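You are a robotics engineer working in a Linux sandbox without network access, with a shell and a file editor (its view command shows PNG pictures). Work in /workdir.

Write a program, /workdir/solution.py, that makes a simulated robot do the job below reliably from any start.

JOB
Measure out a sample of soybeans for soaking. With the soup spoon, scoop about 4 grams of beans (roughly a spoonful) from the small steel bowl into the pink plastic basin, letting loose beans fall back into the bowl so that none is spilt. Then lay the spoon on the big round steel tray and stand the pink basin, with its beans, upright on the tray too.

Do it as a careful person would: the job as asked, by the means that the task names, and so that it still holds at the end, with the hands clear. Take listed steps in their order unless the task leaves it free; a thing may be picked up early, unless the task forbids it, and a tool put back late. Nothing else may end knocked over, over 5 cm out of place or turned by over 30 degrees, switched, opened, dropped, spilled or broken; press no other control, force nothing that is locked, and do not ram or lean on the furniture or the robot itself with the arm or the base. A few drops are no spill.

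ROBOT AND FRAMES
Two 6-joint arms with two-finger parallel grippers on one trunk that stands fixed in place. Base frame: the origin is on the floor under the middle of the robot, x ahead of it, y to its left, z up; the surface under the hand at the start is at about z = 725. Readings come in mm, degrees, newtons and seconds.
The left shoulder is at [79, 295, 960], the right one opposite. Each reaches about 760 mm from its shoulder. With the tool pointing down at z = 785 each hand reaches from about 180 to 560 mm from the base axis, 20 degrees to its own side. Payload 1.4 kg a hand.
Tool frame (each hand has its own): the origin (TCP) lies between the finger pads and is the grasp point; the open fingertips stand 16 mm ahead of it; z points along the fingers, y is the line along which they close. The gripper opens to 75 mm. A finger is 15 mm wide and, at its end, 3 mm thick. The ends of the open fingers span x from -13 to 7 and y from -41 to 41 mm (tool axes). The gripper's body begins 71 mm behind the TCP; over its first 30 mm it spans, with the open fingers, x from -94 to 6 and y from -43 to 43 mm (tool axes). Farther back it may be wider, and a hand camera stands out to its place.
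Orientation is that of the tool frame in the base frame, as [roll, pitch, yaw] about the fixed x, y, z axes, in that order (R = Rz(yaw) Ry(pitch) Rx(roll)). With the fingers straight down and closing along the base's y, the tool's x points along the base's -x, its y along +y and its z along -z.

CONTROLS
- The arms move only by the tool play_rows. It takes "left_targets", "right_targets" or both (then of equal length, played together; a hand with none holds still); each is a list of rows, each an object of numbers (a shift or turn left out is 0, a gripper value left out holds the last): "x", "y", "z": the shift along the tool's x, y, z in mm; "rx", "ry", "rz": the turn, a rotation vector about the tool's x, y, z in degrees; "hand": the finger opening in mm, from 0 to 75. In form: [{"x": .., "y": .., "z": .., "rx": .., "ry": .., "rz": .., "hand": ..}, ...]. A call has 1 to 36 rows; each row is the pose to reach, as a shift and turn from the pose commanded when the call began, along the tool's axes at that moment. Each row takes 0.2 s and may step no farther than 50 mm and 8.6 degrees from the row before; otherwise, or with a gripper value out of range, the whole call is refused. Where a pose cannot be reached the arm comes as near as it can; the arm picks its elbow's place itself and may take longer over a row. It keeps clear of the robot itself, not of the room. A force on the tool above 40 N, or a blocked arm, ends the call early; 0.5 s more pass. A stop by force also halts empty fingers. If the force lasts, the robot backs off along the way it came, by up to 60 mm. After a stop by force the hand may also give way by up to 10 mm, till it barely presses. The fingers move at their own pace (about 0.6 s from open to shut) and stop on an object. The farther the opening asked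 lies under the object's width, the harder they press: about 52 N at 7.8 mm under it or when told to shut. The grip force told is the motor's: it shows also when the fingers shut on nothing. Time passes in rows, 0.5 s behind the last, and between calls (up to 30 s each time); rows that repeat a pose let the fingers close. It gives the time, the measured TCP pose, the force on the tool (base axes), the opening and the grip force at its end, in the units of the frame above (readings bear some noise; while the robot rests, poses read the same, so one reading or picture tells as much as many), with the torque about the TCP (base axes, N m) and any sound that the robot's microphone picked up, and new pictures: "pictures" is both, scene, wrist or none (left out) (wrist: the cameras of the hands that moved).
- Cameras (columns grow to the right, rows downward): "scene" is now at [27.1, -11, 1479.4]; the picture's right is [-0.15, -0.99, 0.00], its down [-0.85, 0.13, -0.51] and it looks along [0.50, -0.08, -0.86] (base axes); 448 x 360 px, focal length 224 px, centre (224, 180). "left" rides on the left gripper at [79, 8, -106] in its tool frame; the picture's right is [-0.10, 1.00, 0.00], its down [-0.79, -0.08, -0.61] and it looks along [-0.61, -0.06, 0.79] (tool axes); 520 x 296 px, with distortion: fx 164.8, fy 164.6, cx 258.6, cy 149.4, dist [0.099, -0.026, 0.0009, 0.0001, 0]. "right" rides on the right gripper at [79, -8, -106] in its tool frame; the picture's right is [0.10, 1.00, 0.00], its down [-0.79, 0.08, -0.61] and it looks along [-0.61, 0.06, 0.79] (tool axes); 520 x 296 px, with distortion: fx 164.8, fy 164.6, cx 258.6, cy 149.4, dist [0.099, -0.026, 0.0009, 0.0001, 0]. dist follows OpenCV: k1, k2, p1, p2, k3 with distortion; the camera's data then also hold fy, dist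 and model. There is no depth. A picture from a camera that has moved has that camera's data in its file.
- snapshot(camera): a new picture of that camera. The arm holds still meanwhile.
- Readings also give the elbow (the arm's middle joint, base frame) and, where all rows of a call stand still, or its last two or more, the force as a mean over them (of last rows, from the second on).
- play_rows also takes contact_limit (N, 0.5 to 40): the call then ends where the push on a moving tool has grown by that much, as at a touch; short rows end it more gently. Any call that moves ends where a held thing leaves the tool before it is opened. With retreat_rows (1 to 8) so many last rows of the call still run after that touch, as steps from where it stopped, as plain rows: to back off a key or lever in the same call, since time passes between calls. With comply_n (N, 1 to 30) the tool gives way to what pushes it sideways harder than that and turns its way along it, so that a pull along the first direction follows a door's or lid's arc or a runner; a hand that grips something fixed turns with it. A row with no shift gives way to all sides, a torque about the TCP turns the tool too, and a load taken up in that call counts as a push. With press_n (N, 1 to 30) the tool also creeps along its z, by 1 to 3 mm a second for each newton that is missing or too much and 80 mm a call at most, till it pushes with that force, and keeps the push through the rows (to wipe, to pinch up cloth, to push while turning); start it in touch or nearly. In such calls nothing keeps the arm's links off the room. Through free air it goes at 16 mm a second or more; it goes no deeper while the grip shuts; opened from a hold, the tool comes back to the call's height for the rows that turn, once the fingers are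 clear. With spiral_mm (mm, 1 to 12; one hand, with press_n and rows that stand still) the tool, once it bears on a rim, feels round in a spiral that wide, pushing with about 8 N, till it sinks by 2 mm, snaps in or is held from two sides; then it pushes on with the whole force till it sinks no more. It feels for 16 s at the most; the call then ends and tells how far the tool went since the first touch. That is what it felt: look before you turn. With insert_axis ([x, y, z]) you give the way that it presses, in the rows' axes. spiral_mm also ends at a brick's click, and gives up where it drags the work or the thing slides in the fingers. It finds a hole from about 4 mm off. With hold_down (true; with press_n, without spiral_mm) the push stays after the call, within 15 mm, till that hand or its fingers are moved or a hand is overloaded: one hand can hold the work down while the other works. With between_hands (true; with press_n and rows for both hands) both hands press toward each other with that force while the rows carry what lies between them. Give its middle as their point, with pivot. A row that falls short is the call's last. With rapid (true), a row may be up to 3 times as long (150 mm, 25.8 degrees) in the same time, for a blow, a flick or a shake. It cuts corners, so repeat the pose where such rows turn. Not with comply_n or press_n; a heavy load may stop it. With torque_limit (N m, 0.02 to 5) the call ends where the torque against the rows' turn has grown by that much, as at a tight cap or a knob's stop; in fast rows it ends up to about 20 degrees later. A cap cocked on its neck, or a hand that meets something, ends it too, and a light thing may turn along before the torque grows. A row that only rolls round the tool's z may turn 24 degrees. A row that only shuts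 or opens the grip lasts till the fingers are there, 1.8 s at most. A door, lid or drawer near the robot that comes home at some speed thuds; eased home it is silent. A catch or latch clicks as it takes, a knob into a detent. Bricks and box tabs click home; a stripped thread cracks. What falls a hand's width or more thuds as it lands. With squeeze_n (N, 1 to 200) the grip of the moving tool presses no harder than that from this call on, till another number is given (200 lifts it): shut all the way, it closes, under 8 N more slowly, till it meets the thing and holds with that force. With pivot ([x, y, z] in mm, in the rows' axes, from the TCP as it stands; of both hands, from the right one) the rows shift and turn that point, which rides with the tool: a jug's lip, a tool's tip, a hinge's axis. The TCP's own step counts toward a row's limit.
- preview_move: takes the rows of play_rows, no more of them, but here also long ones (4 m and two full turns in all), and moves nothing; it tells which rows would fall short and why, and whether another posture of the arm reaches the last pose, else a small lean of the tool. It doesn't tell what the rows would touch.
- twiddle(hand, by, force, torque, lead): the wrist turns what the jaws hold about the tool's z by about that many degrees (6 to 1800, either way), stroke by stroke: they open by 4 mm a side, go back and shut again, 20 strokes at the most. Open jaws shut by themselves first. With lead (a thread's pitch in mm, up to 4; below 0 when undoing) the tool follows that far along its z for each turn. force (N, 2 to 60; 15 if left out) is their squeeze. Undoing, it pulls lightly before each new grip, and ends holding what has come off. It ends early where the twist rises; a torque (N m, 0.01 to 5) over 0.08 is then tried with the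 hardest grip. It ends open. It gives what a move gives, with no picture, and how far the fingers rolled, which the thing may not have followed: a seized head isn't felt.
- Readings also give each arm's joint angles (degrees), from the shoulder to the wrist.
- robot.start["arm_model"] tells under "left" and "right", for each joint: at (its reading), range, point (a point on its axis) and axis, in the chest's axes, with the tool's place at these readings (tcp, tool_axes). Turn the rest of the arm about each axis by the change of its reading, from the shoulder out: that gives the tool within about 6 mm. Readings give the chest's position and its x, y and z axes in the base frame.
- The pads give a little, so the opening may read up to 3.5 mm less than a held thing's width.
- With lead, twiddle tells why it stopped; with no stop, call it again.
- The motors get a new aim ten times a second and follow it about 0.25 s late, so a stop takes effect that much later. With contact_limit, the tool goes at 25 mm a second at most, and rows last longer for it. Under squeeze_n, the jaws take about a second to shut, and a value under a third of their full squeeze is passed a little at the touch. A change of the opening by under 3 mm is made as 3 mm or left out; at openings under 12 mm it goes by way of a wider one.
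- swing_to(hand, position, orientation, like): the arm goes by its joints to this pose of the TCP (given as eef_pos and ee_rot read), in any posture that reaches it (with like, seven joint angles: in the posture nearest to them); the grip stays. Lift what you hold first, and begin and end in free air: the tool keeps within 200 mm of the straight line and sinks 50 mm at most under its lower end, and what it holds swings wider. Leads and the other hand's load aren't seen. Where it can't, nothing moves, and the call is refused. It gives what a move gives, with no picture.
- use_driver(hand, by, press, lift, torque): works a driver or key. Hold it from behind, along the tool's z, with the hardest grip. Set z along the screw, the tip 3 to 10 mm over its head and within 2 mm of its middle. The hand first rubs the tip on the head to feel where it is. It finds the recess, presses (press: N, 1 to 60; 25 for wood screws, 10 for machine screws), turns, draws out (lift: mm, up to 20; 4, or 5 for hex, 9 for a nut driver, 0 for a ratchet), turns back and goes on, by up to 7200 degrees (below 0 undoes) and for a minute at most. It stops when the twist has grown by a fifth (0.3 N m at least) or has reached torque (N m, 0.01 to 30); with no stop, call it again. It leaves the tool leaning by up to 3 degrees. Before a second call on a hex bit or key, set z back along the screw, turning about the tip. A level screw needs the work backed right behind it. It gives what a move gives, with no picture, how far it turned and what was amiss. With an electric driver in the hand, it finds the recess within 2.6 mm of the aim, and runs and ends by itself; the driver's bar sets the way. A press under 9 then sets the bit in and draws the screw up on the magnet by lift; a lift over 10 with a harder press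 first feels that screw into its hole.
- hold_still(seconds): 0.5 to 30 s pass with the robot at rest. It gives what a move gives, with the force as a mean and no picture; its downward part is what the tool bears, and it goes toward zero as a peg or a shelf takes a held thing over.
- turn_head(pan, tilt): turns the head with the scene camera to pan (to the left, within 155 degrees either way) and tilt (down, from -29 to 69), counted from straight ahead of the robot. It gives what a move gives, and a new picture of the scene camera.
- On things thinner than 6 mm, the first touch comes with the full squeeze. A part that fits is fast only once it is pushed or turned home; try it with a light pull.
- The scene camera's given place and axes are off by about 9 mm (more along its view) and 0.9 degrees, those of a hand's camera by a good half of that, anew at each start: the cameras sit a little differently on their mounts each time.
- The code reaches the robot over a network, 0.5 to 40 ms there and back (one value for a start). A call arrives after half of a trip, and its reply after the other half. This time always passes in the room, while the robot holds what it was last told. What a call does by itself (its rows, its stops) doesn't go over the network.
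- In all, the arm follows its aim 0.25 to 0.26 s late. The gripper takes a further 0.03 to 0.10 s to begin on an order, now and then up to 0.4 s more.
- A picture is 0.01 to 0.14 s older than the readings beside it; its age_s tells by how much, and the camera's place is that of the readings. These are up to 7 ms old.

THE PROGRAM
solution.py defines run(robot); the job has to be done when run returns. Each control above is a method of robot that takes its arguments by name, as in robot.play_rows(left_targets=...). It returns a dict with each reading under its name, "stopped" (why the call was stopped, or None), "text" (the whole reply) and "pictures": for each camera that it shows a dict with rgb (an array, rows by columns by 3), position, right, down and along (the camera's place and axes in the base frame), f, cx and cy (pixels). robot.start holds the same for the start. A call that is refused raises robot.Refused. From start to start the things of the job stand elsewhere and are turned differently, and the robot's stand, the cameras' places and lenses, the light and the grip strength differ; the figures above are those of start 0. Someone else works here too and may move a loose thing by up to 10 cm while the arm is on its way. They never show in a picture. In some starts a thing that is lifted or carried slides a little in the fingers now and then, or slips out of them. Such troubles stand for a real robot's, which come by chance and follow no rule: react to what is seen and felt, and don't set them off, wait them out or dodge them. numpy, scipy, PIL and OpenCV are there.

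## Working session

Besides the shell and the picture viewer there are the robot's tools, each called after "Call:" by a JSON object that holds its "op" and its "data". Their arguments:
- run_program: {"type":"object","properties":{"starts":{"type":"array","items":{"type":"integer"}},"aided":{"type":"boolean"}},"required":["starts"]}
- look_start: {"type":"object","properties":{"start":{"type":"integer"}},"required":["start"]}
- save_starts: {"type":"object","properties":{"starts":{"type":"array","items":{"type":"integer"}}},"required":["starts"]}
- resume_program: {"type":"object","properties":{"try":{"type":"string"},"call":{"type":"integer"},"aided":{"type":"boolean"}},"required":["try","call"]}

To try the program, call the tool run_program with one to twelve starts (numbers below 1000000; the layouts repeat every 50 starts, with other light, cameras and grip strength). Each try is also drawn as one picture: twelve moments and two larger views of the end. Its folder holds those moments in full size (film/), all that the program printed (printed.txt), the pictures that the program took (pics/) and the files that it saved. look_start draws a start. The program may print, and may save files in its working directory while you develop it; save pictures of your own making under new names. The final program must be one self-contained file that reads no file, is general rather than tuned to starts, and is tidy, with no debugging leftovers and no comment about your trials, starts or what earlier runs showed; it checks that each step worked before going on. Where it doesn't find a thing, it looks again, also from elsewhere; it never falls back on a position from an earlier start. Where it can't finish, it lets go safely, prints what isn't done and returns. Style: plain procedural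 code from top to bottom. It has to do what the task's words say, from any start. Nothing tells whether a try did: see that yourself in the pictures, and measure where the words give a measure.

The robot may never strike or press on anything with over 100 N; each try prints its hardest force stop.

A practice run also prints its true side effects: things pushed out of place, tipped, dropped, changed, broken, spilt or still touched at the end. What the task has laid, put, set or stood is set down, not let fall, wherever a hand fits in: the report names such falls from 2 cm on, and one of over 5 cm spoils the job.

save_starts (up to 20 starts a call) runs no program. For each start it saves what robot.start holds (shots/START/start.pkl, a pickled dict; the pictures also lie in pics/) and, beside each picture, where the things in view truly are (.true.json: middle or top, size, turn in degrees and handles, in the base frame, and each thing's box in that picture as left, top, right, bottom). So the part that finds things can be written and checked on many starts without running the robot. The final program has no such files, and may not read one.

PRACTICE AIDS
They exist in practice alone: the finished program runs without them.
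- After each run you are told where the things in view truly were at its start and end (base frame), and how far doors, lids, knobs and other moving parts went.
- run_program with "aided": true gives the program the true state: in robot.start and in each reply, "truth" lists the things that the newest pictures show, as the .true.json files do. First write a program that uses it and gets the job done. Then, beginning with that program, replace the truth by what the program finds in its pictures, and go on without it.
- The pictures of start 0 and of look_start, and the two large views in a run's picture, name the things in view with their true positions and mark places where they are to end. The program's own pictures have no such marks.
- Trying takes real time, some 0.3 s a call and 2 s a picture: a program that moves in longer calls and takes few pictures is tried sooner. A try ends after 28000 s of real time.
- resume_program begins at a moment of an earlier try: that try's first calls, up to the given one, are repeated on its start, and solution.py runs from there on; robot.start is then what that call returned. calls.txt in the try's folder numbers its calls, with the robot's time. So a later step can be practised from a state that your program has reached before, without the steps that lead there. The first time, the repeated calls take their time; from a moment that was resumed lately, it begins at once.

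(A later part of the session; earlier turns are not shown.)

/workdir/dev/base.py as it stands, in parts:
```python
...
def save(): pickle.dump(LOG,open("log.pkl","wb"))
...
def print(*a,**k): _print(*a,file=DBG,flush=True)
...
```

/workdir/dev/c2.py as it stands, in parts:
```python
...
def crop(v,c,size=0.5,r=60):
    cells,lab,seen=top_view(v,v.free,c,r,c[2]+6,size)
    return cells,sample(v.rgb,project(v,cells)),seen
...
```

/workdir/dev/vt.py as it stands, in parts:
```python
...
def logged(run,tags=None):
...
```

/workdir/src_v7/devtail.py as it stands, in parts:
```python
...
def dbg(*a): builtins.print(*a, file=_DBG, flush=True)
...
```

```bash
cd /workdir && cat src/vision.py
```

```text
# ---------------------------------------------------------------- seeing

def rim_outline(name):
    """The edges of a round thing's rim, as pairs of points close together."""
    return np.concatenate([np.stack([ring(radius, HEIGHT[name], 72, phase=phase) for phase in (0, 0.01)], 1)
                           for radius in RADII[name]])


def spoon_outline(tail=-66.0):
    """The edges of the spoon from its tip to tail, as pairs of points close together."""
    handle = [[(x, y, 12), (x + 0.3, y, 12)] for x in np.arange(13, tail, -4.0) for y in (-5.5, 5.5)]
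    dish = np.stack([dish_ring(0, 44, phase) for phase in (0, 0.01)], 1)
    return np.concatenate([dish[dish[:, 0, 0] > 16.5], np.reshape(handle, (-1, 2, 3))])


def finger_outline(opening):
    """The outer and inner edges of the fingers as the hand's camera sees them, as pairs of points close together."""
    edges = np.array([[(6, 3, 12), (6, 7.4, -12.5)], [(6, 7.4, -12.5), (5.5, 18, -37)],
                      [(-12, 0, 9), (-40.4, 0, -36)]])
    parts = np.linspace(0.1, 0.9, 10)[:, None, None] + [[0], [0.01]]
    pairs = np.concatenate([start + parts * (end - start) for start, end in edges]) + [0, opening / 2, 0]
    return np.concatenate([pairs, pairs * [1, -1, 1]])


def project(view, points):
    """Pixel columns and rows of points; far outside the picture where the camera cannot see them."""
    local = (np.asarray(points) - view.position) @ view.axes
    flat = local[..., :2] / np.maximum(local[..., 2:], 1e-6)
    square = np.sum(flat ** 2, -1, keepdims=True)
    pixels = flat * (1 + view.bend[0] * square + view.bend[1] * square ** 2) * view.focal + view.middle
    return np.where(square < 3.5, pixels, -1000).astype(np.float32)


def sample(image, pixels):
    rows = pixels.reshape(-1, pixels.shape[-2], 2)
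    return cv2.remap(np.float32(image), rows, None, cv2.INTER_LINEAR).reshape(pixels.shape[:-1] + image.shape[2:])


def shape_mask(view, points, grow=0):
    """The pixels covered by the convex hull of points."""
    mask = np.zeros(view.lab.shape[:2], np.uint8)
    pixels = project(view, points)
    pixels = pixels[pixels[:, 0] > -1000]
    if len(pixels) > 2:
        cv2.fillConvexPoly(mask, cv2.convexHull(np.round(pixels).astype(np.int32)), 1)
    return cv2.dilate(mask, np.ones((2 * grow + 1, 2 * grow + 1))) > 0


def edge_field(lab, blur):
    """Edge directions as doubled-angle vectors, of length near 1 at any clear edge."""
    smooth = cv2.GaussianBlur(lab * np.float32([1, 1.5, 1.5]), (0, 0), blur)
    down, right = np.gradient(smooth, axis=(0, 1))
    power = np.sum(right ** 2 + down ** 2, -1)
    field = np.stack([np.sum(right ** 2 - down ** 2, -1), np.sum(2 * right * down, -1)], -1)
    return field / (power + 10 * np.percentile(power[power > 0], 30) + 0.5)[..., None]


def make_view(shot, tool=None):
    """A picture with its camera; for the hand's camera the fingers' pixels are marked as not free."""
    view = SimpleNamespace(
        position=np.array(shot["position"]), axes=np.array([shot["right"], shot["down"], shot["along"]]).T,
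        focal=np.array([shot["f"], shot.get("fy", shot["f"])]), middle=np.array([shot["cx"], shot["cy"]]),
        bend=shot.get("dist", [0, 0]), rgb=shot["rgb"].astype(np.float32) / 255, tool=tool)
    view.lab = cv2.cvtColor(view.rgb, cv2.COLOR_RGB2Lab)
    view.edges = edge_field(view.lab, 0.8)
    view.free = np.zeros(view.lab.shape[:2], bool)
    view.free[2:-2, 2:-2] = True
    if tool is not None:
        view.position = view.position + tool[:3, :3] @ now.camera_error
        points = hand_points(read_opening() + 1)
        points = points[(points[:, 0] < 10) & (points[:, 2] > -90)]
        for part in (points[:, 1] > 0, points[:, 1] < 0, points[:, 2] < -50):
            view.free &= ~shape_mask(view, apply(tool, points[part]), 6)
    return view


def look(camera):
    shot = now.robot.snapshot(camera=camera)["pictures"][camera]
    return make_view(shot, read_tool() if camera == "left" else None)


def top_view(view, free, near, reach, z, size):
    """The picture as seen from above on the level z, around near or over all the table: places, colours, visibility."""
    low, high = ((120, -480), (820, 540)) if near is None else (near[:2] - reach, near[:2] + reach)
    x, y = np.meshgrid(np.arange(low[0], high[0], size), np.arange(low[1], high[1], size))
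    cells = np.stack([x, y, np.full(x.shape, z)], -1)
    pixels = project(view, cells)
    return cells, sample(view.lab, pixels), sample(free, pixels) > 0.99


def outline_map(field, outline, size):
    """How well the outline, set at each cell of a top view, runs along edges."""
    reach = int(np.abs(outline[:, 0, :2]).max() / size) + 2
    kernel = np.zeros((2 * reach + 1, 2 * reach + 1, 2), np.float32)
    angle = 2 * np.radians(bearing((outline[:, 1] - outline[:, 0]).T))
    column, row = np.round(outline[:, 0, :2] / size).astype(int).T + reach
    np.add.at(kernel, (row, column), -np.c_[np.cos(angle), np.sin(angle)] / len(outline))
    return sum(cv2.filter2D(field[..., k], -1, kernel[..., k], borderType=cv2.BORDER_CONSTANT) for k in (0, 1))


def outline_match(view, free, outlines):
    """For outlines in the room: how well their visible parts run along edges, and the share that is visible."""
    pixels = project(view, outlines)
    along = pixels[..., 1, :] - pixels[..., 0, :]
    angle = 2 * np.arctan2(along[..., 1], along[..., 0])
    field, seen = sample(view.edges, pixels[..., 0, :]), sample(free, pixels[..., 0, :])
    match = -seen * (field[..., 0] * np.cos(angle) + field[..., 1] * np.sin(angle))
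    return match.sum(-1) / (seen.sum(-1) + 0.1 * seen.shape[-1]), seen.mean(-1)


def fit_outline(view, free, outline, start, spread, slack):
    """Shifts and turns an outline from the pose start till it matches the picture best.

    Spread and slack hold three shifts and three turns in the outline's own axes: how far to search, and how far
    to stray at a small cost. Gives the pose, the match and the share of the outline that is visible.
    """
    generator = np.random.default_rng(0)
    best = np.zeros((12, 6))
    for scale in np.geomspace(1, 0.04, 10):
        trials = np.concatenate([best, np.repeat(best, 30, 0) + generator.normal(size=(360, 6)) * spread * scale])
        turns = start[:3, :3] @ Rotation.from_rotvec(trials[:, 3:], degrees=True).as_matrix()
        shifts = apply(start, trials[:, :3])
        points = outline.reshape(-1, 3) @ turns.transpose(0, 2, 1) + shifts[:, None]
        match, seen = outline_match(view, free, points.reshape(len(trials), -1, 2, 3))
        order = np.argsort(0.01 * np.sum((trials / slack) ** 2, 1) - match)
        best = trials[order[:12]]
    return pose(shifts[order[0]], turns[order[0]]), match[order[0]], seen[order[0]]


def calibrate(shot):
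    """Notes how far the hand's camera sits off its given place, by where its picture shows the fingers."""
    view = make_view(shot, read_tool())
    place, match, _ = fit_outline(view, np.ones_like(view.free), finger_outline(read_opening()), view.tool,
                                  [7, 7, 7, 0, 0, 0], [100, 100, 100, 1, 1, 1])
    dbg("CALIB", (np.linalg.inv(view.tool) @ place)[:3, 3], f"{match:.2f}")
    if match > 0.6:
        now.camera_error = now.camera_error - (np.linalg.inv(view.tool) @ place)[:3, 3]


def find_round(view, name, near=None):
    """The middle of a round thing's foot, or None. It is sought on the whole table or around near."""
    radius, size, outline = RADII[name][0], 2.5, rim_outline(name)
    cells, lab, seen = top_view(view, view.free, near, radius + 120, TABLE + HEIGHT[name], size)
    if seen.sum() < 200:
        return None
    brightest = np.percentile(view.lab[view.free][:, 0], 70)
    light, red, yellow = np.moveaxis(lab, -1, 0)
    colour = {"basin": (red > 18) & (yellow < red),
              "bowl": (yellow > 0.3 * light + 3) & (yellow > 1.5 * red) & (light < 0.85 * brightest),
              "tray": light > 22}[name]
    span = np.linspace(-1, 1, int(1.3 * radius / size))
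    inside = np.hypot(span, span[:, None]) < 1
    coloured, visible = (cv2.filter2D(np.float32(part), -1, inside / inside.sum()) for part in (colour & seen, seen))
    field = cv2.GaussianBlur(edge_field(lab, 1.0) * seen[..., None], (0, 0), 1.2)
    score = outline_map(field, outline, size) * np.minimum(2 * coloured / (visible + 0.1), 1)
    # The hand's camera may be higher, lower or more tilted than it reads; the tilt tells on the tray's wide rim.
    guesses, depth, tilt = [], 7 * (view.tool is not None), 3 * (view.tool is not None and name == "tray")
    if near is not None:
        score[flat_distance(cells, near) > 130] = 0
        guesses.append(upright(near, 0, (TABLE + near[2]) / 2))
    guesses.append(upright(cells.reshape(-1, 3)[np.argmax(score)], 0))
    fits = [fit_outline(view, view.free, outline, guess, [8, 8, depth, tilt, tilt, 0], [100, 100, 10, 5, 5, 1])
            for guess in guesses]
    place, match, share = max(fits, key=lambda fit: fit[1])
    dbg("   round", name, place[:3, 3], f"{score.max():.2f} {match:.2f} {share:.2f}"); now.debug = (score.max(), match, share)
    least = 0.4 if near is None or flat_distance(place[:3, 3], near) < 60 else 0.55
    return place[:3, 3] if score.max() > 0.1 and match > least and share > 0.35 else None


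def fit_spoon(view, free, guess, slack):
    """Fits the lying spoon's outline on several levels, as the hand's camera may be higher or lower than it reads."""
    levels, depth = ((0,), 0) if view.tool is None else ((0, 14, 26, -12), 3)
    sight, fits = guess[:3, 3] - view.position, []
    for level in levels:
        start = shifted(guess, sight * level / sight[2])
        place, match, share = fit_outline(view, free, spoon_outline(), start, [5, 3, depth, 0, 0, 4], slack)
        fits.append((place, match - 0.002 * abs(level), share))
    return max(fits, key=lambda fit: fit[1])


def glitter(view, free, place):
    """The spread of lightness in the dish of a spoon at this pose; steel is full of lights and darks."""
    dish = view.lab[shape_mask(view, apply(place, dish_ring(-3))) & free]
    return dish[:, 0].std() if len(dish) > 15 else 0


def ground_about(view, free, place):
    """The colours of the ground about a spoon at this pose, but for the shade under the bowl and the basin."""
    sides = [(x, y, 12) for x in (0, -15, -30) for y in (-20, 20)]
    points = apply(place, np.concatenate([np.delete(dish_ring(12, 60), range(22, 39), 0), sides]))
    pixels = project(view, points)
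    usable = sample(free, pixels) > 0.99
    for name in {"bowl", "basin"} & set(now.places):
        usable &= flat_distance(points, now.places[name]) > RADII[name][0] + 15
    return sample(view.lab, pixels)[usable]


def find_spoon(view, near=None):
    """The pose of the spoon where it lies, or None. It is sought on the whole table or around near."""
    free, outline = view.free.copy(), spoon_outline()
    size = 2.5 if view.tool is None else 2.0
    for name in {"bowl", "basin"} & set(now.places):
        free &= ~shape_mask(view, skin(name) + now.places[name], 1)
    cells, lab, seen = top_view(view, free, near, 190, TABLE + 12, size)
    if seen.sum() < 200:
        return None
    field = cv2.GaussianBlur(edge_field(lab, 0.8) * seen[..., None], (0, 0), 1.0)
    in_dish = outline[:, 0, 0] > 15
    sought = flat_distance(cells, SHOULDER) < 690
    if near is not None:
        sought &= flat_distance(cells, near) < 135
    guesses = []
    for heading in range(0, 360, 10):
        dish, handle = (outline_map(field, outline[part] @ rz(heading).T, size) for part in (in_dish, ~in_dish))
        score = np.maximum(dish, 0) * (np.maximum(handle, 0) + 0.1) * sought
        guesses.append((score.max(), upright(cells.reshape(-1, 3)[np.argmax(score)], heading)))
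    best, best_quality = None, 0.35
    for _, guess in sorted(guesses, key=lambda guess: -guess[0])[:3]:
        place, match, share = fit_spoon(view, free, guess, [100, 100, 6, 1, 1, 100])
        around = ground_about(view, free, place)
        if match > 0.45 and share > 0.55 and len(around) > 9:
            ground = np.median(around, 0)
            quality = match - 0.7 * np.percentile(np.linalg.norm(around - ground, axis=1), 80) / ground[0]
            if quality > best_quality and glitter(view, free, place) > 0.12 * ground[0]:
                best, best_quality = place, quality
    dbg("   spoon", None if best is None else np.r_[best[:3, 3], bearing(best[:3, 0])], f"{best_quality:.2f}"); now.debug = (best_quality,)
    return None if best is None else upright(best[:3, 3], bearing(best[:3, 0]))


def confirm_spoon(view, least, dish_will_do=False):
    """The lying spoon's pose fitted from the known one, even where its dish is hidden.

    Gives None where the outline matches by less than least, unless the glitter of the dish will do to make up for it.
    """
    fits = [fit_spoon(view, view.free, now.spoon @ upright([0, shift], 0, 0), [15, 15, 5, 1, 1, 8])
            for shift in (-8, 0, 8)]
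    place, match, share = max(fits, key=lambda fit: fit[1])
    dbg("   confirm", np.r_[place[:3, 3], bearing(place[:3, 0])], f"{match:.2f} {share:.2f}"); now.debug = (match, share)
    if dish_will_do and glitter(view, view.free, place) > 0.18 * np.median(view.lab[view.free][:, 0]):
        match += 0.12
    return upright(place[:3, 3], bearing(place[:3, 0])) if match > least and share > 0.2 else None


def spoon_nearby(view):
    """The lying spoon's pose in a view of its supposed place, or None."""
    spoon = find_spoon(view, now.spoon[:3, 3])
    return confirm_spoon(view, 0.42, dish_will_do=True) if spoon is None else spoon


def fit_grip(view, grip):
    """The tool's pose in the frame of what it holds, fitted from a guess, and how well that matches the picture."""
    hinge = pose(hinge_of(grip), np.eye(3))
    if now.held == "spoon":
        outline, spread, slack = spoon_outline(hinge[0, 3]), [7, 2, 2, 0, 5, 1.5], [15, 5, 3, 1, 10, 2]
    else:
        outline, spread, slack = rim_outline("basin"), [3, 3, 4, 4, 4, 3], [5, 5, 6, 8, 6, 5]
    start = view.tool @ np.linalg.inv(grip) @ hinge
    place, match, share = fit_outline(view, view.free, outline - hinge[:3, 3], start, spread, slack)
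    dbg("   grip", (np.linalg.inv(start) @ place)[:3, 3], Rotation.from_matrix(start[:3, :3].T @ place[:3, :3]).as_rotvec(degrees=True), f"{match:.2f} {share:.2f}"); now.debug = (match, share)
    return hinge @ np.linalg.inv(place) @ view.tool, match if share > 0.35 else 0


def find_grip(view):
    """The tool's pose in the frame of what it holds, which may have slid or swung; None if nothing is there."""
    if now.held == "spoon" and now.grip[0, 0] < -0.9:
        # Held the other way round, the spoon lies behind the fingers, and only their opening tells of it.
        return now.grip if read_opening() > 6 else None
    if now.held == "spoon":
        least, swings = 0.33, [(pitch, 0) for pitch in (-15, 15, 30, 45, 60, 75)]
    else:
        least, swings = 0.53, [(pitch, roll) for pitch in (-20, -10, 0, 10) for roll in (-12, 0, 12)]
    grip, match = fit_grip(view, now.grip)
    if match < least + 0.12:
        other = max((fit_grip(view, swung(now.grip, *angles)) for angles in swings), key=lambda fit: fit[1])
        if other[1] > match + 0.12 or match < least:
            grip, match = other
    return grip if match > least else None


def beans_in_spoon(view):
    """The number of beans in the held spoon, by the area of its dish that is yellower than the grey fingers."""
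    size = 0.5
    x, y = np.meshgrid(np.arange(34, 68, size), np.arange(-20, 20, size))
    cells = np.stack([x, y, np.full(x.shape, 11)], -1)
    colours = sample(view.rgb, project(view, apply(view.tool @ np.linalg.inv(now.grip), cells)))
    fingers = view.rgb[shape_mask(view, apply(view.tool, [(0, side, z) for side in (-20, 20) for z in (-35, -70)]))]
    fingers = fingers[fingers[:, 1] < np.percentile(fingers[:, 1], 70)].mean(0)
    yellow = [np.log((rgb[..., 0] + rgb[..., 1] + 0.02) / (2 * rgb[..., 2] + 0.02))
              for rgb in (cv2.GaussianBlur(colours, (0, 0), 0.8), fingers)]
    share = np.clip((yellow[0] - yellow[1] - 0.23) / 0.12, 0, 1)
    return share[np.hypot((x - DISH[0]) / 26, y / 19.8) < 0.97].sum() * size ** 2 / BEAN_AREA


def beans_in_basin(view):
    """The number of beans in the basin, by their area and their bright middles; None if part of its floor is hidden."""
    centre, size = now.places["basin"], 0.7
    cells, _, seen = top_view(view, view.free, centre, 62, centre[2] + 6, size)
    floor = flat_distance(cells, centre) < BASIN_FLOOR + 7
    if seen[floor].mean() < 0.97:
        return None
    red, green, blue = np.moveaxis(sample(view.rgb, project(view, cells)), -1, 0)
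    yellow = (green - blue) / (red + 0.02)
    share = (yellow - np.median(yellow[floor])) / 0.45
    smooth = ndimage.gaussian_filter(share, 1.5)
    beans = ndimage.binary_dilation(smooth > 0.35, iterations=4) & floor & seen
    shine = ndimage.gaussian_filter(share * green, 1.15) - ndimage.gaussian_filter(share * green, 5)
    highest = cv2.dilate(shine, cv2.getStructuringElement(cv2.MORPH_ELLIPSE, (13, 13)))
    middles = beans & (smooth > 0.5) & (shine == highest)
    dbg("   beans", f"{share[beans].sum() * size ** 2 / BEAN_AREA:.1f}", middles.sum())
    return round(0.55 * share[beans].sum() * size ** 2 / BEAN_AREA + 0.45 * middles.sum())


def inspect(names=("tray", "bowl", "basin")):
    """Looks with the hand's camera and notes the grip and the named things nearby. Gives the view and those found."""
    view, found = look("left"), []
    if now.held:
        grip = find_grip(view)
        if grip is None:
            raise Interrupted(f"the {now.held} is not seen in the fingers")
        now.grip, change = grip, turn_between(grip, now.grip)
        if now.held == "spoon" and change > 22:
            raise Interrupted("the spoon has swung in the fingers")
        parts = [skin("basin")]
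        if now.held == "spoon":
            parts = [dish_ring(3), [(x, y, 12) for x in (20, -67) for y in (-9, 9)]]
        for part in parts:
            view.free &= ~shape_mask(view, apply(view.tool @ np.linalg.inv(grip), part), 1)
    for name in names:
        if name != now.held and flat_distance(now.places[name], view.position) < 235:
            centre = find_round(view, name, now.places[name])
            if centre is not None:
                now.places[name] = centre
                found.append(name)
    return view, found
```

```bash
cd /workdir && grep -n -E "snapshot at bowl|^LOAD|^TIP|^COUNT|^STROKE|   grip" runs/044_start646/dbg.txt | awk '/snapshot/{split($0,a,/[\[\]]/); id=a[2]} /   grip/{g=$0; sub(/^[0-9]+: +grip/,"",g)} /LOAD/{print id, $2,$3, g} /TIP/{print "   tip",$2}' | head -70
```

```text
50 bowl 11.9  [ 0.6 -0.9  0.1] [ 0.  -0.2  1. ] 0.57 0.84
   tip bowl
54 bowl 0.0  [ 1.2 -0.3 -0.9] [-0.   1.8  0.4] 0.73 0.84
61 bowl 3.5  [ 1.6  0.6 -0.2] [-0.   1.5 -0.4] 0.64 0.86
61 basin 3.1  [-0.8 -1.   0.5] [ 0.  -1.9  0.9] 0.80 0.84
   tip basin
76 bowl 5.6  [ 0.7 -0.1  0.1] [-0.   0.3 -0.2] 0.67 0.84
   tip bowl
80 bowl 0.0  [ 0.3 -0.3  0.1] [-0.   1.   0.1] 0.74 0.84
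87 bowl 1.2  [0.5 0.8 0.2] [ 0.   1.2 -0.3] 0.74 0.84
87 basin 1.0  [-0.8 -0.8  0.5] [-0.  -1.7  0.4] 0.83 0.84
   tip basin
104 bowl 17.6  [ 0.5 -0.2 -1.3] [-0.  -7.6  2.1] 0.53 0.83
   tip bowl
108 bowl 5.5  [ 0.2  0.1 -0.4] [ 0.   5.  -1.5] 0.57 0.86
115 bowl 5.1  [ 2.4 -0.   0.6] [0.  2.5 0. ] 0.59 0.86
122 bowl 5.1  [1.2 1.6 0.2] [ 0.   2.4 -1.8] 0.56 0.86
129 bowl 8.3  [ 1.3 -1.1  0.1] [-0.  -2.4  0.2] 0.52 0.86
   tip bowl
133 bowl 6.8  [ 1.1 -0.5 -1.3] [-0.  -0.2  1.3] 0.54 0.84
140 bowl 8.1  [ 2.6  1.1 -1.9] [-0.  -2.3 -1. ] 0.54 0.87
   tip bowl
144 bowl 6.2  [ 0.2 -0.1 -1. ] [-0.   0.2  0.6] 0.57 0.84
151 bowl 8.7  [ 0.5 -0.2  0.6] [-0.   0.7  0.5] 0.52 0.86
   tip bowl
155 bowl 6.6  [ 2.3  1.3 -0.1] [-0.  -0.4 -1.2] 0.59 0.86
162 bowl 6.9  [ 1.9 -1.5 -0.4] [-0.  -0.7  1.3] 0.61 0.86
169 bowl 9.4  [-1.7 -0.8  0.4] [-0.  -0.5  0.5] 0.57 0.84
   tip bowl
173 bowl 5.6  [ 1.2  0.1 -2.8] [-0.  -5.3  0.1] 0.58 0.82
180 bowl 12.3  [ 3.1  1.3 -0.5] [ 0.   1.9 -0.3] 0.54 0.89
   tip bowl
184 bowl 4.3  [-3.2 -0.5  0.5] [ 0.  -2.4 -0.4] 0.58 0.84
191 bowl 8.3  [ 2.2 -0.3 -0.3] [-0.  -3.4  0.2] 0.59 0.87
   tip bowl
195 bowl 9.2  [ 0.6 -0.7 -1.3] [-0.  -4.2  0.7] 0.57 0.81
202 bowl 9.4  [ 0.5 -0.5 -0.8] [-0.  -3.6 -0.1] 0.55 0.82
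209 bowl 9.7  [-1.5 -0.4  1.9] [ 0.   3.7 -0.3] 0.51 0.86
216 bowl 14.4  [-0.1 -1.1 -0.8] [-0.   1.5  1.6] 0.50 0.80
   tip bowl
220 bowl 4.4  [-3.8  0.6  1. ] [ 0.   7.8 -0.7] 0.59 0.86
227 bowl 17.5  [ 3.5  0.5 -0.1] [-0.  -7.8 -1. ] 0.58 0.79
   tip bowl
231 bowl 3.8  [-4.1  0.3 -1.6] [ 0.   5.2 -0.2] 0.58 0.86
238 bowl 9.2  [ 0.3 -1.5  0.7] [0.  0.3 1.3] 0.50 0.86
   tip bowl
242 bowl 4.2  [ 0.3 -0.3  1.1] [0.  1.8 0.5] 0.61 0.86
249 bowl 6.1  [0.2 0.1 2.6] [ 0.   3.9 -0.4] 0.54 0.86
249 basin 6.0  [ 1.4 -0.6  0.2] [0.  1.9 0.4] 0.72 0.86
   tip basin
264 bowl 8.9  [0.1 0.3 0.3] [-0.  -0.9 -0.9] 0.53 0.85
   tip bowl
268 bowl 9.3  [-0.3 -1.3  0. ] [-0.  -5.6  1.6] 0.52 0.84
275 bowl 11.1  [-0.3 -0.1 -1.4] [0.  1.4 0.6] 0.50 0.84
   tip bowl
279 bowl 7.9  [ 0.2 -1.3 -0.9] [-0.  -5.8  0.5] 0.59 0.76
286 bowl 15.1  [ 0.2 -1.4 -2.8] [-0.  -3.6 -1.3] 0.56 0.76
   tip bowl
290 bowl 9.2  [0.8 1.3 0.7] [-0.  -2.1 -1.7] 0.54 0.74
340 bowl 14.4  [ 2.   0.9 -0.5] [-0.  -4.4 -0.6] 0.56 0.78
   tip bowl
344 bowl 7.6  [-0.4 -0.4 -0.2] [-0.   5.8  0.2] 0.59 0.87
351 bowl 9.8  [ 3.4 -0.6 -1.4] [-0.  -2.3  0.7] 0.54 0.80
   tip bowl
355 bowl 6.7  [-2.6 -0.5  1.1] [ 0.   2.8 -0.2] 0.62 0.84
362 bowl 6.7  [-0.5 -0.1  0.1] [-0.  -0.1 -0. ] 0.57 0.84
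369 bowl 10.4  [ 2.4 -2.  -1.8] [-0.  -8.6  1.3] 0.63 0.75
   tip bowl
373 bowl 7.7  [-0.   0.7 -0.1] [ 0.   0.9 -1.6] 0.57 0.74
380 bowl 5.5  [-0.6 -0.5  1.8] [ 0.   0.8 -0. ] 0.58 0.85
```

```bash
cd /workdir && cat > dev/t70.py <<'EOF'
exec(open('/workdir/dev/vt.py').read())
from PIL import Image, ImageDraw
run=sys.argv[1]; want=[int(a) for a in sys.argv[2:]]; ims=[]
for i,tag,v,T in logged(run):
    if i in want:
        im=Image.fromarray((v.rgb*255).astype(np.uint8)).crop((200,20,330,150)).resize((390,390),Image.BICUBIC)
        ImageDraw.Draw(im).text((3,3),f'{i} {tag}',fill=(0,255,0)); ims.append(im)
n=4; S=Image.new('RGB',(390*n,390*((len(ims)+n-1)//n)))
for k,im in enumerate(ims): S.paste(im,(390*(k%n),390*(k//n)))
S.save('/workdir/dev/m0.png')
EOF
python3 -W ignore dev/t70.py runs/044_start646 80 104 108 111 115 133 184 231 242 268 290 344; grep -n "snapshot" runs/044_start646/dbg.txt | awk -F'[][]' '{printf "%s ", $2}' | cut -c1-600
```

```text
4 6 8 11 14 16 19 27 29 32 38 41 43 45 50 54 56 61 63 67 69 71 76 80 82 87 89 93 95 97 99 104 108 110 115 117 122 124 129 133 135 140 144 146 151 155 157 162 164 169 173 175 180 184 186 191 195 197 202 204 209 211 216 220 222 227 231 233 238 242 244 249 251 255 257 259 264 268 270 275 279 281 286 290 297 299 302 313 315 317 319 322 330 333 335 340 344 346 351 355 357 362 364 369 373 375 380 382 387 391 393 398 400 405 409 411 416 418 423 427 429 434 436 441 445 447 452 456 458 463 467 469 474 478 480 485 489 491 496 500 502 507 511 513 518 522 524 529 531 536 540 542 547 551 553 558 562 564 56
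```

View /workdir/dev/m0.png

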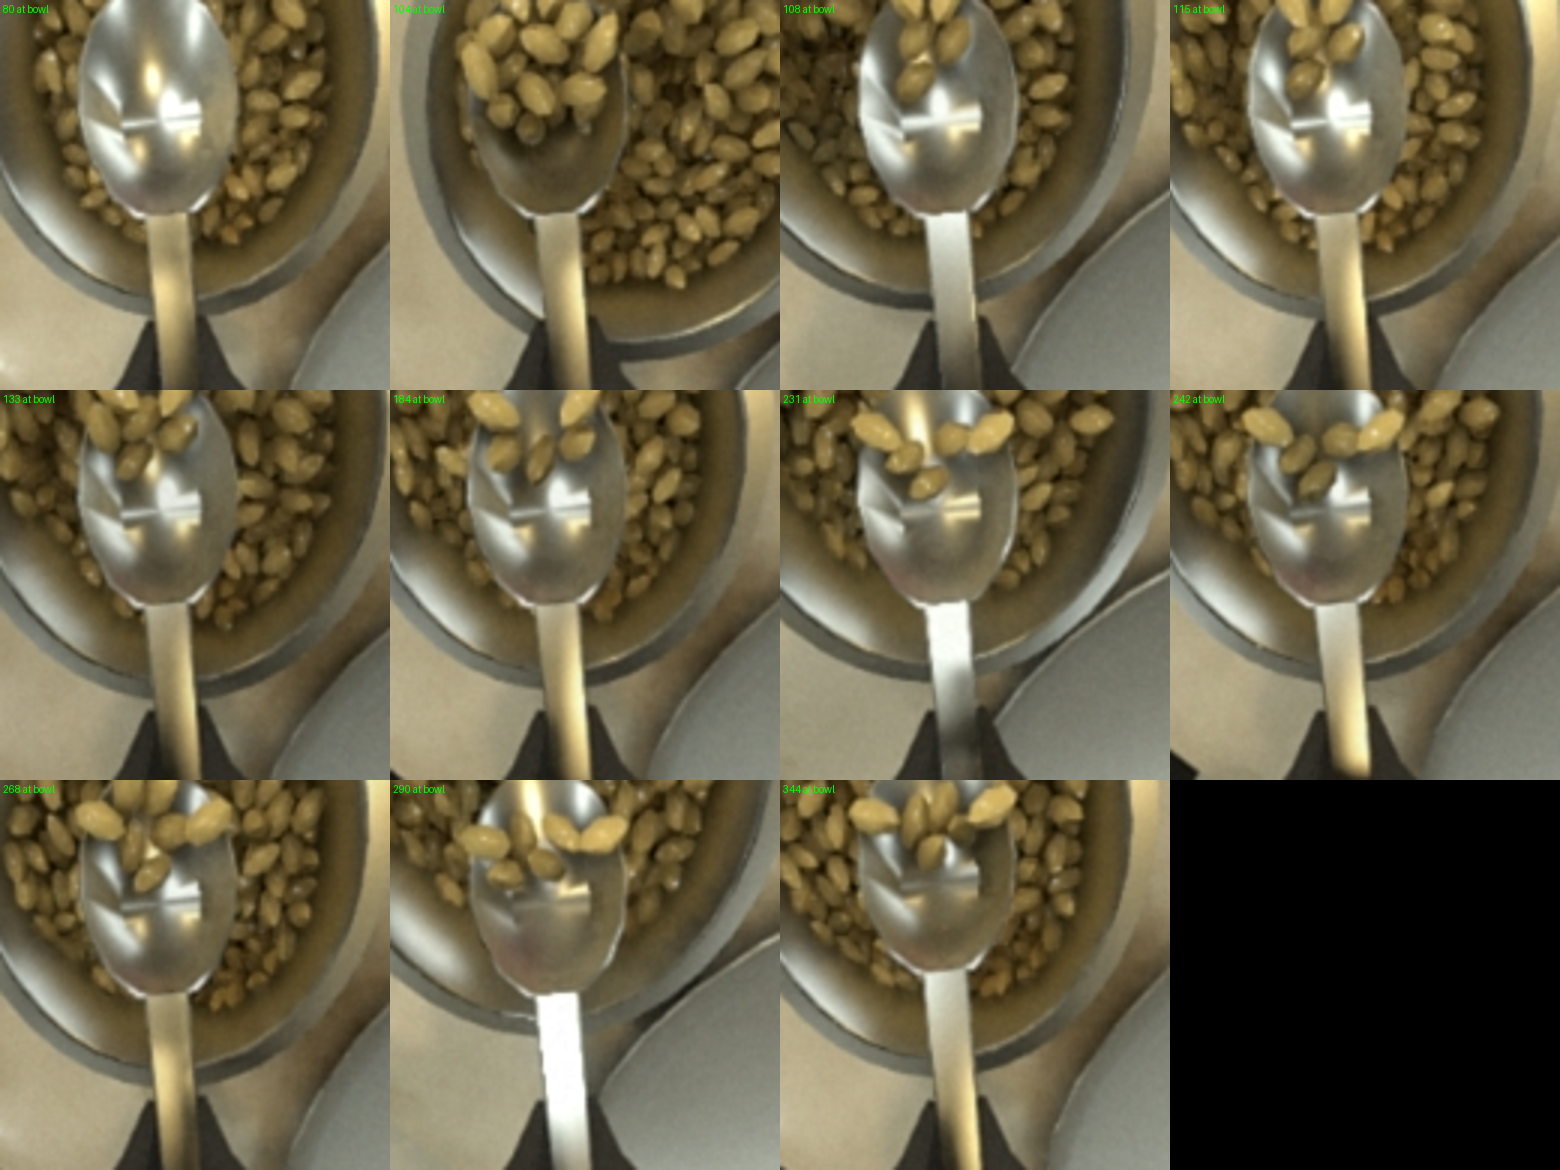

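```bash
cd /workdir && awk '/^\[80\]/{p=1} /^\[112\]/{p=0} p' runs/044_start646/dbg.txt | grep -v -E "^WAY|   grip" | cut -c1-120
```

```text
[80] snapshot at bowl t=None p=None F=None w=None
   round bowl [418.7  31.6 726.9] 0.41 0.71 0.60
LOAD bowl 0.0
STROKE 67 0 -6.142885
[81] play_rows at bowl t=152.0 p=[368.1, 6.0, 834.1] F=[4.6, -5.5, -1.8] w=10.8
   want [373.3   5.8 841.5] off [-5.2  0.2 -7.4]
[82] snapshot at bowl t=None p=None F=None w=None
   round bowl [422.1  31.2 730. ] 0.42 0.71 0.57
STROKE 70 0 -6.142885
[83] play_rows scoop t=155.7 p=[360.2, -6.9, 860.0] F=[-9.4, 5.1, -1.0] w=10.8
   want [362.9  -6.  863.8] off [-2.7 -0.9 -3.8]
[84] play_rows scoop t=159.2 p=[367.3, -0.1, 826.8] F=[2.4, -1.4, 1.1] w=10.8
   want [372.4   0.2 835.1] off [-5.1 -0.3 -8.3]
[85] play_rows scoop t=161.9 p=[365.2, -1.1, 850.4] F=[2.3, -3.8, -1.4] w=10.8
   want [369.   -1.9 856.6] off [-3.8  0.8 -6.2]
[86] play_rows scoop t=164.7 p=[385.2, -12.8, 854.2] F=[-6.4, 8.4, -0.6] w=10.8
   want [388.8 -11.1 858.2] off [-3.6 -1.7 -4. ]
[87] snapshot at bowl t=None p=None F=None w=None
   round bowl [417.9  30.4 725.5] 0.42 0.72 0.61
LOAD bowl 1.2
[88] play_rows at bowl t=169.6 p=[637.5, 129.4, 856.0] F=[-9.9, 4.8, -1.1] w=10.8
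   want [639.1 134.4 861.5] off [-1.6 -5.  -5.5]
[89] snapshot at basin t=None p=None F=None w=None
   round basin [671.9 155.6 733.4] 0.56 0.83 0.60
LOAD basin 1.0
[90] play_rows tip t=177.4 p=[644.7, 191.6, 862.9] F=[-3.7, -0.2, 0.9] w=10.8
   want [644.6 196.8 870.7] off [ 0.1 -5.2 -7.8]
[91] play_rows tip t=182.7 p=[634.5, 108.3, 848.0] F=[-10.4, 6.3, 0.8] w=10.8
   want [634.5 114.7 849.2] off [-0.  -6.4 -1.2]
TIP basin
[92] play_rows tip t=184.4 p=[564.4, 173.4, 839.2] F=[10.5, -4.0, -0.2] w=10.8
   want [567.9 176.6 848.5] off [-3.5 -3.2 -9.3]
[93] snapshot at basin t=None p=None F=None w=None
   round basin [678.1 170.  742.8] 0.48 0.82 0.57
COUNT None 0.0
[94] play_rows at basin t=185.6 p=[573.5, 183.6, 851.8] F=[-11.6, 4.6, -2.0] w=10.8
   want [574.3 188.  858. ] off [-0.8 -4.4 -6.2]
[95] snapshot at basin t=None p=None F=None w=None
   round basin [686.9 169.4 753.6] 0.51 0.83 0.67
COUNT None 0.0
[96] play_rows at basin t=186.8 p=[597.4, 186.6, 865.6] F=[-12.5, 4.5, -2.6] w=10.8
   want [585.9 195.4 869.3] off [11.5 -8.8 -3.7]
[97] snapshot at basin t=None p=None F=None w=None
   round basin [686.1 164.2 740. ] 0.55 0.81 0.51
   beans 4.1 4
COUNT 4 0.0
STROKE 67 0 -3.8606915
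[98] play_rows at basin t=190.1 p=[369.5, -1.2, 838.1] F=[-0.4, 2.3, 2.0] w=10.8
   want [372.7   5.1 839.7] off [-3.2 -6.3 -1.6]
[99] snapshot at bowl t=None p=None F=None w=None
   round bowl [401.3  52.7 710.2] 0.36 0.72 0.60
STROKE 67 0 -3.8606915
[100] play_rows scoop t=193.7 p=[350.0, 15.8, 842.6] F=[-6.7, 4.7, 1.2] w=10.8
   want [340.7  17.5 843.2] off [ 9.3 -1.7 -0.6]
[101] play_rows scoop t=197.2 p=[347.7, 22.9, 809.7] F=[0.2, 0.0, -0.5] w=10.8
   want [350.8  23.6 814.7] off [-3.1 -0.7 -5. ]
[102] play_rows scoop t=200.1 p=[347.6, 13.9, 830.7] F=[2.3, -3.1, -1.4] w=10.8
   want [352.4  14.3 836.3] off [-4.8 -0.4 -5.6]
[103] play_rows scoop t=202.9 p=[370.0, 7.3, 833.0] F=[-5.8, 8.8, 0.4] w=10.8
   want [372.8   7.4 837.8] off [-2.8 -0.1 -4.8]
[104] snapshot at bowl t=None p=None F=None w=None
   round bowl [415.   33.  730.1] 0.41 0.70 0.54
LOAD bowl 17.6
[105] play_rows tip t=210.2 p=[410.4, 67.3, 874.1] F=[-2.1, -0.1, 2.4] w=10.8
   want [411.7  69.5 878.7] off [-1.3 -2.2 -4.6]
[106] play_rows tip t=214.8 p=[380.4, -11.7, 852.9] F=[-3.8, 6.6, 0.3] w=10.8
   want [384.3 -10.4 857.9] off [-3.9 -1.3 -5. ]
TIP bowl
[107] play_rows tip t=215.9 p=[381.5, -10.4, 852.8] F=[5.0, -5.0, -1.0] w=10.8
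   want [384.3 -10.4 857.9] off [-2.8 -0.  -5.1]
[108] snapshot at bowl t=None p=None F=None w=None
   round bowl [414.8  29.7 728.4] 0.43 0.71 0.58
LOAD bowl 5.5
STROKE 70 0 -7.8606915
[109] play_rows at bowl t=218.0 p=[364.8, 3.3, 837.6] F=[-0.8, 0.2, -1.0] w=10.8
   want [370.9   3.1 843.2] off [-6.1  0.2 -5.6]
[110] snapshot at bowl t=None p=None F=None w=None
   round bowl [417.4  33.4 728.9] 0.41 0.70 0.56
STROKE 70 0 -7.8606915
[111] play_rows scoop t=221.4 p=[358.0, -4.0, 858.5] F=[-4.0, 2.7, -0.9] w=10.8
   want [360.9  -3.  862.4] off [-2.9 -1.  -3.9]
```

```bash
cd /workdir && cat > dev/t71.py <<'EOF'
import glob,re,sys
rows=[]
for d in sorted(glob.glob('runs/0[2-4]*_start*')):
    try: L=open(d+'/dbg.txt').read().splitlines()
    except: continue
    ev=[]
    for l in L:
        t=l.split()
        if not t: continue
        if t[0]=='LOAD': ev.append(('L'+t[1],float(t[2])))
        elif t[0]=='TIP': ev.append(('T'+t[1],0))
        elif t[0]=='COUNT' and t[1]!='None': ev.append(('C',float(t[1]),float(t[2])))
    cling=0;count=0;load=0;last=None;pend=None
    for k,e in enumerate(ev):
        if e[0]=='Lbowl':
            if last=='Tbowl': 
                rows.append((d,'dump',load,cling,e[1],None)); cling=e[1]
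            else: load=e[1]
        if e[0]=='Tbasin': pend=(load,cling,count)
        if e[0]=='C':
            if k+1<len(ev) and ev[k+1][0]=='C': continue
            if pend: rows.append((d,'tip',pend[0],pend[1],e[2],e[1]-pend[2])); pend=None
            count,cling=e[1],e[2]
        last=e[0]
import numpy as np
print(len(rows))
for lo,hi in ((0,3),(3,6),(6,8),(8,10),(10,13),(13,30)):
    r=[x for x in rows if lo<=x[2]<hi and x[3]<0.6]
    print(lo,hi,len(r),'cling>0.6:',sum(x[4]>0.6 for x in r),'>2.5:',sum(x[4]>2.5 for x in r))
for x in rows:
    if x[3]>0.6 and '646' not in x[0]: print(x)
EOF
python3 dev/t71.py | cut -c1-90 | head -90
```

```text
426
0 3 181 cling>0.6: 3 >2.5: 0
3 6 112 cling>0.6: 10 >2.5: 1
6 8 22 cling>0.6: 5 >2.5: 0
8 10 6 cling>0.6: 2 >2.5: 0
10 13 4 cling>0.6: 3 >2.5: 0
13 30 4 cling>0.6: 4 >2.5: 2
('runs/029_start133', 'tip', 9.5, 2.4, 0.0, 7.6815524)
('runs/030_start147', 'tip', 2.9, 1.2, 0.9, 1.0447754000000002)
('runs/030_start147', 'tip', 2.7, 0.9, 1.0, 1.2250593999999997)
('runs/030_start147', 'dump', 4.3, 1.0, 1.4, None)
('runs/030_start147', 'dump', 4.7, 1.4, 1.3, None)
('runs/030_start147', 'tip', 2.7, 1.3, 0.9, 0.9898695000000002)
('runs/031_start207', 'tip', 6.1, 1.3, 1.3, 4.0131917)
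('runs/031_start207', 'dump', 8.1, 1.3, 1.2, None)
('runs/031_start207', 'tip', 2.7, 1.2, 1.3, 0.9755509999999994)
('runs/031_start210', 'tip', 1.9, 0.8, 0.9, 1.2077105999999995)
('runs/031_start212', 'tip', 2.7, 2.0, 1.8, 0.0)
('runs/031_start212', 'tip', 5.1, 1.8, 1.9, 1.9366567)
('runs/031_start212', 'tip', 4.0, 1.9, 1.7, 1.0574405000000002)
('runs/031_start212', 'tip', 6.6, 1.7, 1.8, 3.3453448)
('runs/031_start212', 'tip', 2.8, 1.8, 2.1, -0.19019670000000044)
('runs/031_start212', 'tip', 2.8, 2.1, 1.4, 0.10158970000000078)
('runs/031_start212', 'tip', 3.3, 1.4, 2.0, 1.0647354)
('runs/032_start203', 'dump', 7.3, 4.7, 1.2, None)
('runs/032_start203', 'dump', 4.6, 1.2, 1.1, None)
('runs/032_start203', 'tip', 3.9, 1.1, 1.1, 1.883483)
('runs/032_start213', 'dump', 6.6, 1.0, 1.3, None)
('runs/032_start213', 'tip', 3.7, 1.3, 1.1, 1.8582185999999998)
('runs/037_start431', 'tip', 3.6, 2.0, 1.8, 1.2384070000000005)
('runs/037_start439', 'tip', 7.0, 6.1, 0.7, 5.6571527)
('runs/037_start439', 'dump', 7.1, 0.7, 2.4, None)
('runs/037_start439', 'dump', 4.5, 2.4, 1.0, None)
('runs/037_start439', 'tip', 3.6, 1.0, 0.9, 2.0194172999999997)
('runs/037_start445', 'tip', 2.8, 1.3, 1.1, 0.8951607)
('runs/037_start445', 'tip', 6.3, 1.1, 1.2, 3.8029032999999997)
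('runs/037_start445', 'tip', 4.1, 1.2, 1.1, 2.1055660000000005)
('runs/038_start501', 'tip', 2.4, 1.3, 0.9, 1.0)
('runs/038_start506', 'tip', 3.8, 1.1, 1.0, 3.0)
('runs/038_start507', 'tip', 5.1, 1.3, 1.3, 3.0)
('runs/039_start509', 'tip', 2.7, 1.1, 0.9, 1.0)
('runs/039_start509', 'dump', 6.0, 0.9, 1.3, None)
('runs/039_start509', 'tip', 2.6, 1.3, 0.9, 1.0)
('runs/040_start514', 'dump', 5.5, 1.4, 1.6, None)
('runs/040_start514', 'tip', 3.1, 1.6, 1.4, 1.0)
('runs/040_start514', 'dump', 8.9, 1.4, 2.7, None)
('runs/040_start514', 'dump', 5.7, 2.7, 3.0, None)
('runs/040_start514', 'tip', 4.0, 3.0, 2.4, 1.0)
('runs/040_start514', 'dump', 7.7, 2.4, 2.4, None)
('runs/040_start514', 'dump', 4.2, 2.4, 3.0, None)
('runs/041_start520', 'tip', 2.5, 0.7, 0.6, 1.0)
('runs/041_start521', 'tip', 4.5, 0.9, 0.9, 3.0)
('runs/041_start521', 'tip', 2.6, 0.9, 1.0, 1.0)
('runs/041_start521', 'tip', 2.5, 1.0, 0.8, 1.0)
('runs/041_start524', 'dump', 4.6, 1.0, 1.1, None)
('runs/041_start524', 'tip', 3.8, 1.1, 1.1, 2.0)
('runs/041_start527', 'tip', 4.2, 1.0, 0.7, 3.0)
('runs/041_start527', 'tip', 2.2, 0.7, 0.8, 1.0)
('runs/042_start547', 'tip', 2.0, 1.4, 0.6, 0.0)
('runs/042_start547', 'tip', 2.0, 0.7, 0.7, 1.0)
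('runs/043_start546', 'tip', 2.6, 1.2, 1.1, 1.0)
('runs/043_start586', 'tip', 4.3, 0.9, 0.9, 4.0)
('runs/043_start596', 'tip', 3.5, 1.1, 1.2, 2.0)
('runs/043_start596', 'tip', 3.2, 1.2, 1.2, 2.0)
('runs/043_start596', 'dump', 6.4, 1.2, 1.2, None)
('runs/043_start596', 'tip', 4.0, 1.2, 1.1, 3.0)
('runs/044_start644', 'tip', 2.8, 1.3, 1.1, 1.0)
('runs/044_start644', 'tip', 3.8, 1.1, 0.9, 2.0)
('runs/044_start644', 'tip', 4.5, 0.9, 1.1, 3.0)
('runs/044_start644', 'tip', 2.7, 1.1, 1.0, 1.0)
```

```bash
cd /workdir && python3 -W ignore dev/t60.py runs/044_start646 92 104; python3 -W ignore dev/t60.py runs/044_start646 71 76; cat dev/t60.py; cat dev/vt.py; cat src/devtail.py
```

```text
92 tip [21.7, 63.5, 0.0, 41.9, 74.5, 98.9, -98.3] [564.4, 173.4, 839.2] [-178.9, -8.8, 60.0] None
94 at basin [20.5, 66.7, 0.0, 32.9, 79.9, 99.6, -97.5] [573.5, 183.6, 851.8] [-179.2, -9.6, 62.0] None
96 at basin [19.2, 67.4, 0.0, 28.9, 78.6, 99.7, -103.8] [597.4, 186.6, 865.6] [177.2, -10.6, 57.6] None
98 at basin [55.4, 37.9, 0.0, 90.7, 49.4, 104.3, -96.5] [369.5, -1.2, 838.1] [179.6, -14.4, 28.4] None
100 scoop [40.5, 38.1, 0.0, 84.7, 64.8, 66.8, -111.0] [350.0, 15.8, 842.6] [178.9, 24.3, 29.8] None
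101 scoop [52.7, 35.4, 0.0, 99.5, 44.9, 96.1, -97.0] [347.7, 22.9, 809.7] [-179.4, -6.1, 30.2] None
102 scoop [52.1, 19.2, 0.0, 125.4, 4.6, 93.9, -64.1] [347.6, 13.9, 830.7] [150.5, 9.8, 62.3] None
103 scoop [51.8, 46.5, 0.0, 75.0, 62.1, 97.5, -69.5] [370.0, 7.3, 833.0] [-179.3, -8.3, 58.5] None
{'at': [27.8, 9.66, 0.0, 95.36, 74.53, 90.43, 27.67], 'range': [[-148.0, 173.0], [-88.0, 118.0], [0.0, 0.0], [2.0, 175.0], [-88.0, 88.0], [2.0, 178.0], [-118.0, 118.0]], 'point': [[60.0, 300.0, -40.9], [77.7, 290.7, 0.0], [77.7, 290.7, 0.0], [116.9, 270.0, 260.3], [340.0, 152.4, 254.7], [375.4, 133.7, 181.0], [340.8, 152.2, 145.4]], 'axis': [[0.0, 0.0, -1.0], [0.4664, 0.8846, 0.0], [0.0, 0.0, 0.0], [0.4664, 0.8846, 0.0], [0.4664, 0.8846, 0.0], [0.8846, -0.4663, 0.0079], [-0.0105, -0.003, 0.9999]], 'slides': [False, False, False, False, False, False, False], 'tcp': [298.2, 152.7, 14.0], 'tool_axes': [[-0.9999, 0.0022, -0.0104], [0.0022, 1.0, 0.003], [0.0105, 0.003, -0.9999]]}
72 scoop [41.0, 41.4, 0.0, 77.6, 70.3, 66.1, -111.1] [353.3, 5.9, 849.7] [-179.6, 25.5, 30.0] None
73 scoop [52.6, 37.4, 0.0, 93.9, 49.0, 96.2, -97.7] [356.8, 12.6, 818.5] [-178.9, -6.1, 29.6] None
74 scoop [50.5, 18.6, 0.0, 123.1, 7.7, 91.0, -70.0] [356.0, 10.1, 841.0] [150.7, 9.2, 57.4] None
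75 scoop [52.2, 46.8, 0.0, 71.9, 64.4, 98.1, -74.9] [376.6, -1.7, 844.0] [-179.1, -8.6, 52.6] None
{'at': [27.8, 9.66, 0.0, 95.36, 74.53, 90.43, 27.67], 'range': [[-148.0, 173.0], [-88.0, 118.0], [0.0, 0.0], [2.0, 175.0], [-88.0, 88.0], [2.0, 178.0], [-118.0, 118.0]], 'point': [[60.0, 300.0, -40.9], [77.7, 290.7, 0.0], [77.7, 290.7, 0.0], [116.9, 270.0, 260.3], [340.0, 152.4, 254.7], [375.4, 133.7, 181.0], [340.8, 152.2, 145.4]], 'axis': [[0.0, 0.0, -1.0], [0.4664, 0.8846, 0.0], [0.0, 0.0, 0.0], [0.4664, 0.8846, 0.0], [0.4664, 0.8846, 0.0], [0.8846, -0.4663, 0.0079], [-0.0105, -0.003, 0.9999]], 'slides': [False, False, False, False, False, False, False], 'tcp': [298.2, 152.7, 14.0], 'tool_axes': [[-0.9999, 0.0022, -0.0104], [0.0022, 1.0, 0.003], [0.0105, 0.003, -0.9999]]}
import pickle,sys
L=pickle.load(open(sys.argv[1]+'/log.pkl','rb'))
for i in range(int(sys.argv[2]),int(sys.argv[3])):
    t,p,r=L[i]
    if 'left_joint angles' in r: print(i,t,r['left_joint angles'],r['left_eef_pos'],r['left_ee_rot'],r.get('stopped'))
print([ (j['at'],j['range']) for j in L[0][2]['arm_model']['left']['joints']] if 'joints' in L[0][2]['arm_model']['left'] else L[0][2]['arm_model']['left'])
import pickle,json,glob,sys,time
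exec(open('src/core.py').read()); 
exec(open('src/vision.py').read())
np.set_printoptions(precision=1, suppress=True, linewidth=170)
def dbg(*a): pass
now.camera_error=np.zeros(3); CALIB=True
NAMES=dict(bowl="steel bowl", basin="plastic basin", tray="round tray")
def shots(s):
    st=pickle.load(open(f'shots/{s}/start.pkl','rb')); T={}
    for c in ('scene','left','right'):
        for t in json.load(open(f'shots/{s}/pics/000_{c}.true.json'))['things']: T[t['name']]=t
    return st,T
def logged(run,tags=None):
    L=pickle.load(open(run+'/log.pkl','rb')); T={}
    now.camera_error=np.zeros(3); now.reading=L[0][2]
    if CALIB and 'left' in L[0][2].get('pictures',{}): calibrate(L[0][2]['pictures']['left'])
    for i,(tag,_,r) in enumerate(L):
        T.update({t['name']:t for t in r.get('truth',[])})
        if 'left_eef_pos' in r: now.reading=r
        if i and 'left' in r.get('pictures',{}) and (tags is None or tag in tags):
            yield i,tag,make_view(r['pictures']['left'],read_tool()),dict(T)
def draw(view,outs,label=''):
    im=(view.rgb[...,::-1]*255).astype(np.uint8).copy(); im[~view.free]=im[~view.free]//2+np.uint8([60,0,0]); im=cv2.resize(im,None,fx=2,fy=2,interpolation=cv2.INTER_CUBIC)
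    for o in outs:
        for u,v in project(view,o[:,0] if o.ndim==3 else o): cv2.circle(im,(int(2*u+1),int(2*v+1)),1,(0,255,0),-1)
    cv2.putText(im,label,(3,15),0,.5,(0,255,255),1); return im
def sheet(ims,cols,out='dev/m0.png',sc=1):
    ims=list(ims); ims+=[ims[0]*0]*(-len(ims)%cols); cv2.imwrite(out,cv2.resize(np.vstack([np.hstack(ims[i:i+cols]) for i in range(0,len(ims),cols)]),None,fx=sc,fy=sc,interpolation=cv2.INTER_AREA))

def places(T): now.places={k:np.array([*T[n]['centre'][:2],725.]) for k,n in NAMES.items()}
def scene(run):
    L=pickle.load(open(run+'/log.pkl','rb')); T={}
    for _,_,r in L: T.update({t['name']:t for t in r.get('truth',[])})
    return make_view([r for _,_,r in L[1:] if 'scene' in r.get('pictures',{})][0]['pictures']['scene']),T
def f2(x): return ' '.join(f'{a:.2f}' for a in x)
def serr(P,T):
    s=T['soup spoon']; h=s['yaw']-90
    return '--' if P is None else str(np.r_[rz(-h)@(P[:3,3]-[*s['centre'][:2],s['centre'][2]-6]),wrap(bearing(P[:3,0])-h)])

CAMAX=np.array([[-0.10,1.0,0.0],[-0.79,-0.08,-0.61],[-0.61,-0.06,0.79]]).T
u_,_,vt_=np.linalg.svd(CAMAX); CAMAX=u_@vt_
def pic(path,opening=34):
    "view from a saved picture and its json"
    s=json.load(open(path[:-4]+'.json')); s['rgb']=cv2.imread(path)[...,::-1].copy(); tool=None
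    if 'left' in path:
        R=np.array([s['right'],s['down'],s['along']]).T@CAMAX.T; tool=pose(np.array(s['position'])-R@CAMERA,R)
        now.reading={'left_grip_width':opening}
    return make_view(s,tool)


import pickle, builtins
np.set_printoptions(precision=1, suppress=True, linewidth=170)
_LOG = []; _DBG = open("dbg.txt", "w"); _TAG = [""]
def dbg(*a): builtins.print(*a, file=_DBG, flush=True)
def tag(t): _TAG[0] = t
class _Proxy:
    def __init__(s, r): s.r = r; s.start = r.start; s.Refused = r.Refused; _LOG.append(("start", None, r.start)); s.truth = {t["name"]: t for t in r.start.get("truth", [])}
    def __getattr__(s, name):
        def call(**k):
            r = getattr(s.r, name)(**k); _LOG.append((_TAG[0], dict(getattr(now, "places", {})), r))
            s.truth.update({t["name"]: t for t in r.get("truth", [])})
            dbg(f"[{len(_LOG)-1}] {name} {_TAG[0]} t={r.get('time_s')} p={r.get('left_eef_pos')} F={r.get('left_wrist_force')} w={r.get('left_grip_width')}" + (f" STOP {r['stopped']}" if r.get("stopped") else ""))
            if r.get("stopped") or "short" in r.get("text", "") or "sound" in r.get("text", "") or "heard" in r.get("text", ""): dbg("   TEXT", [l for l in r["text"].split("\n") if not l.startswith(("left_", "right_", "chest", "head", "time_s", "left joints"))])
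            return r
        return call
_run = run
def run(robot):
    try: _run(_Proxy(robot))
    except Exception:
        import traceback; dbg(traceback.format_exc()); raise
    finally: pickle.dump(_LOG, open("log.pkl", "wb"))
```

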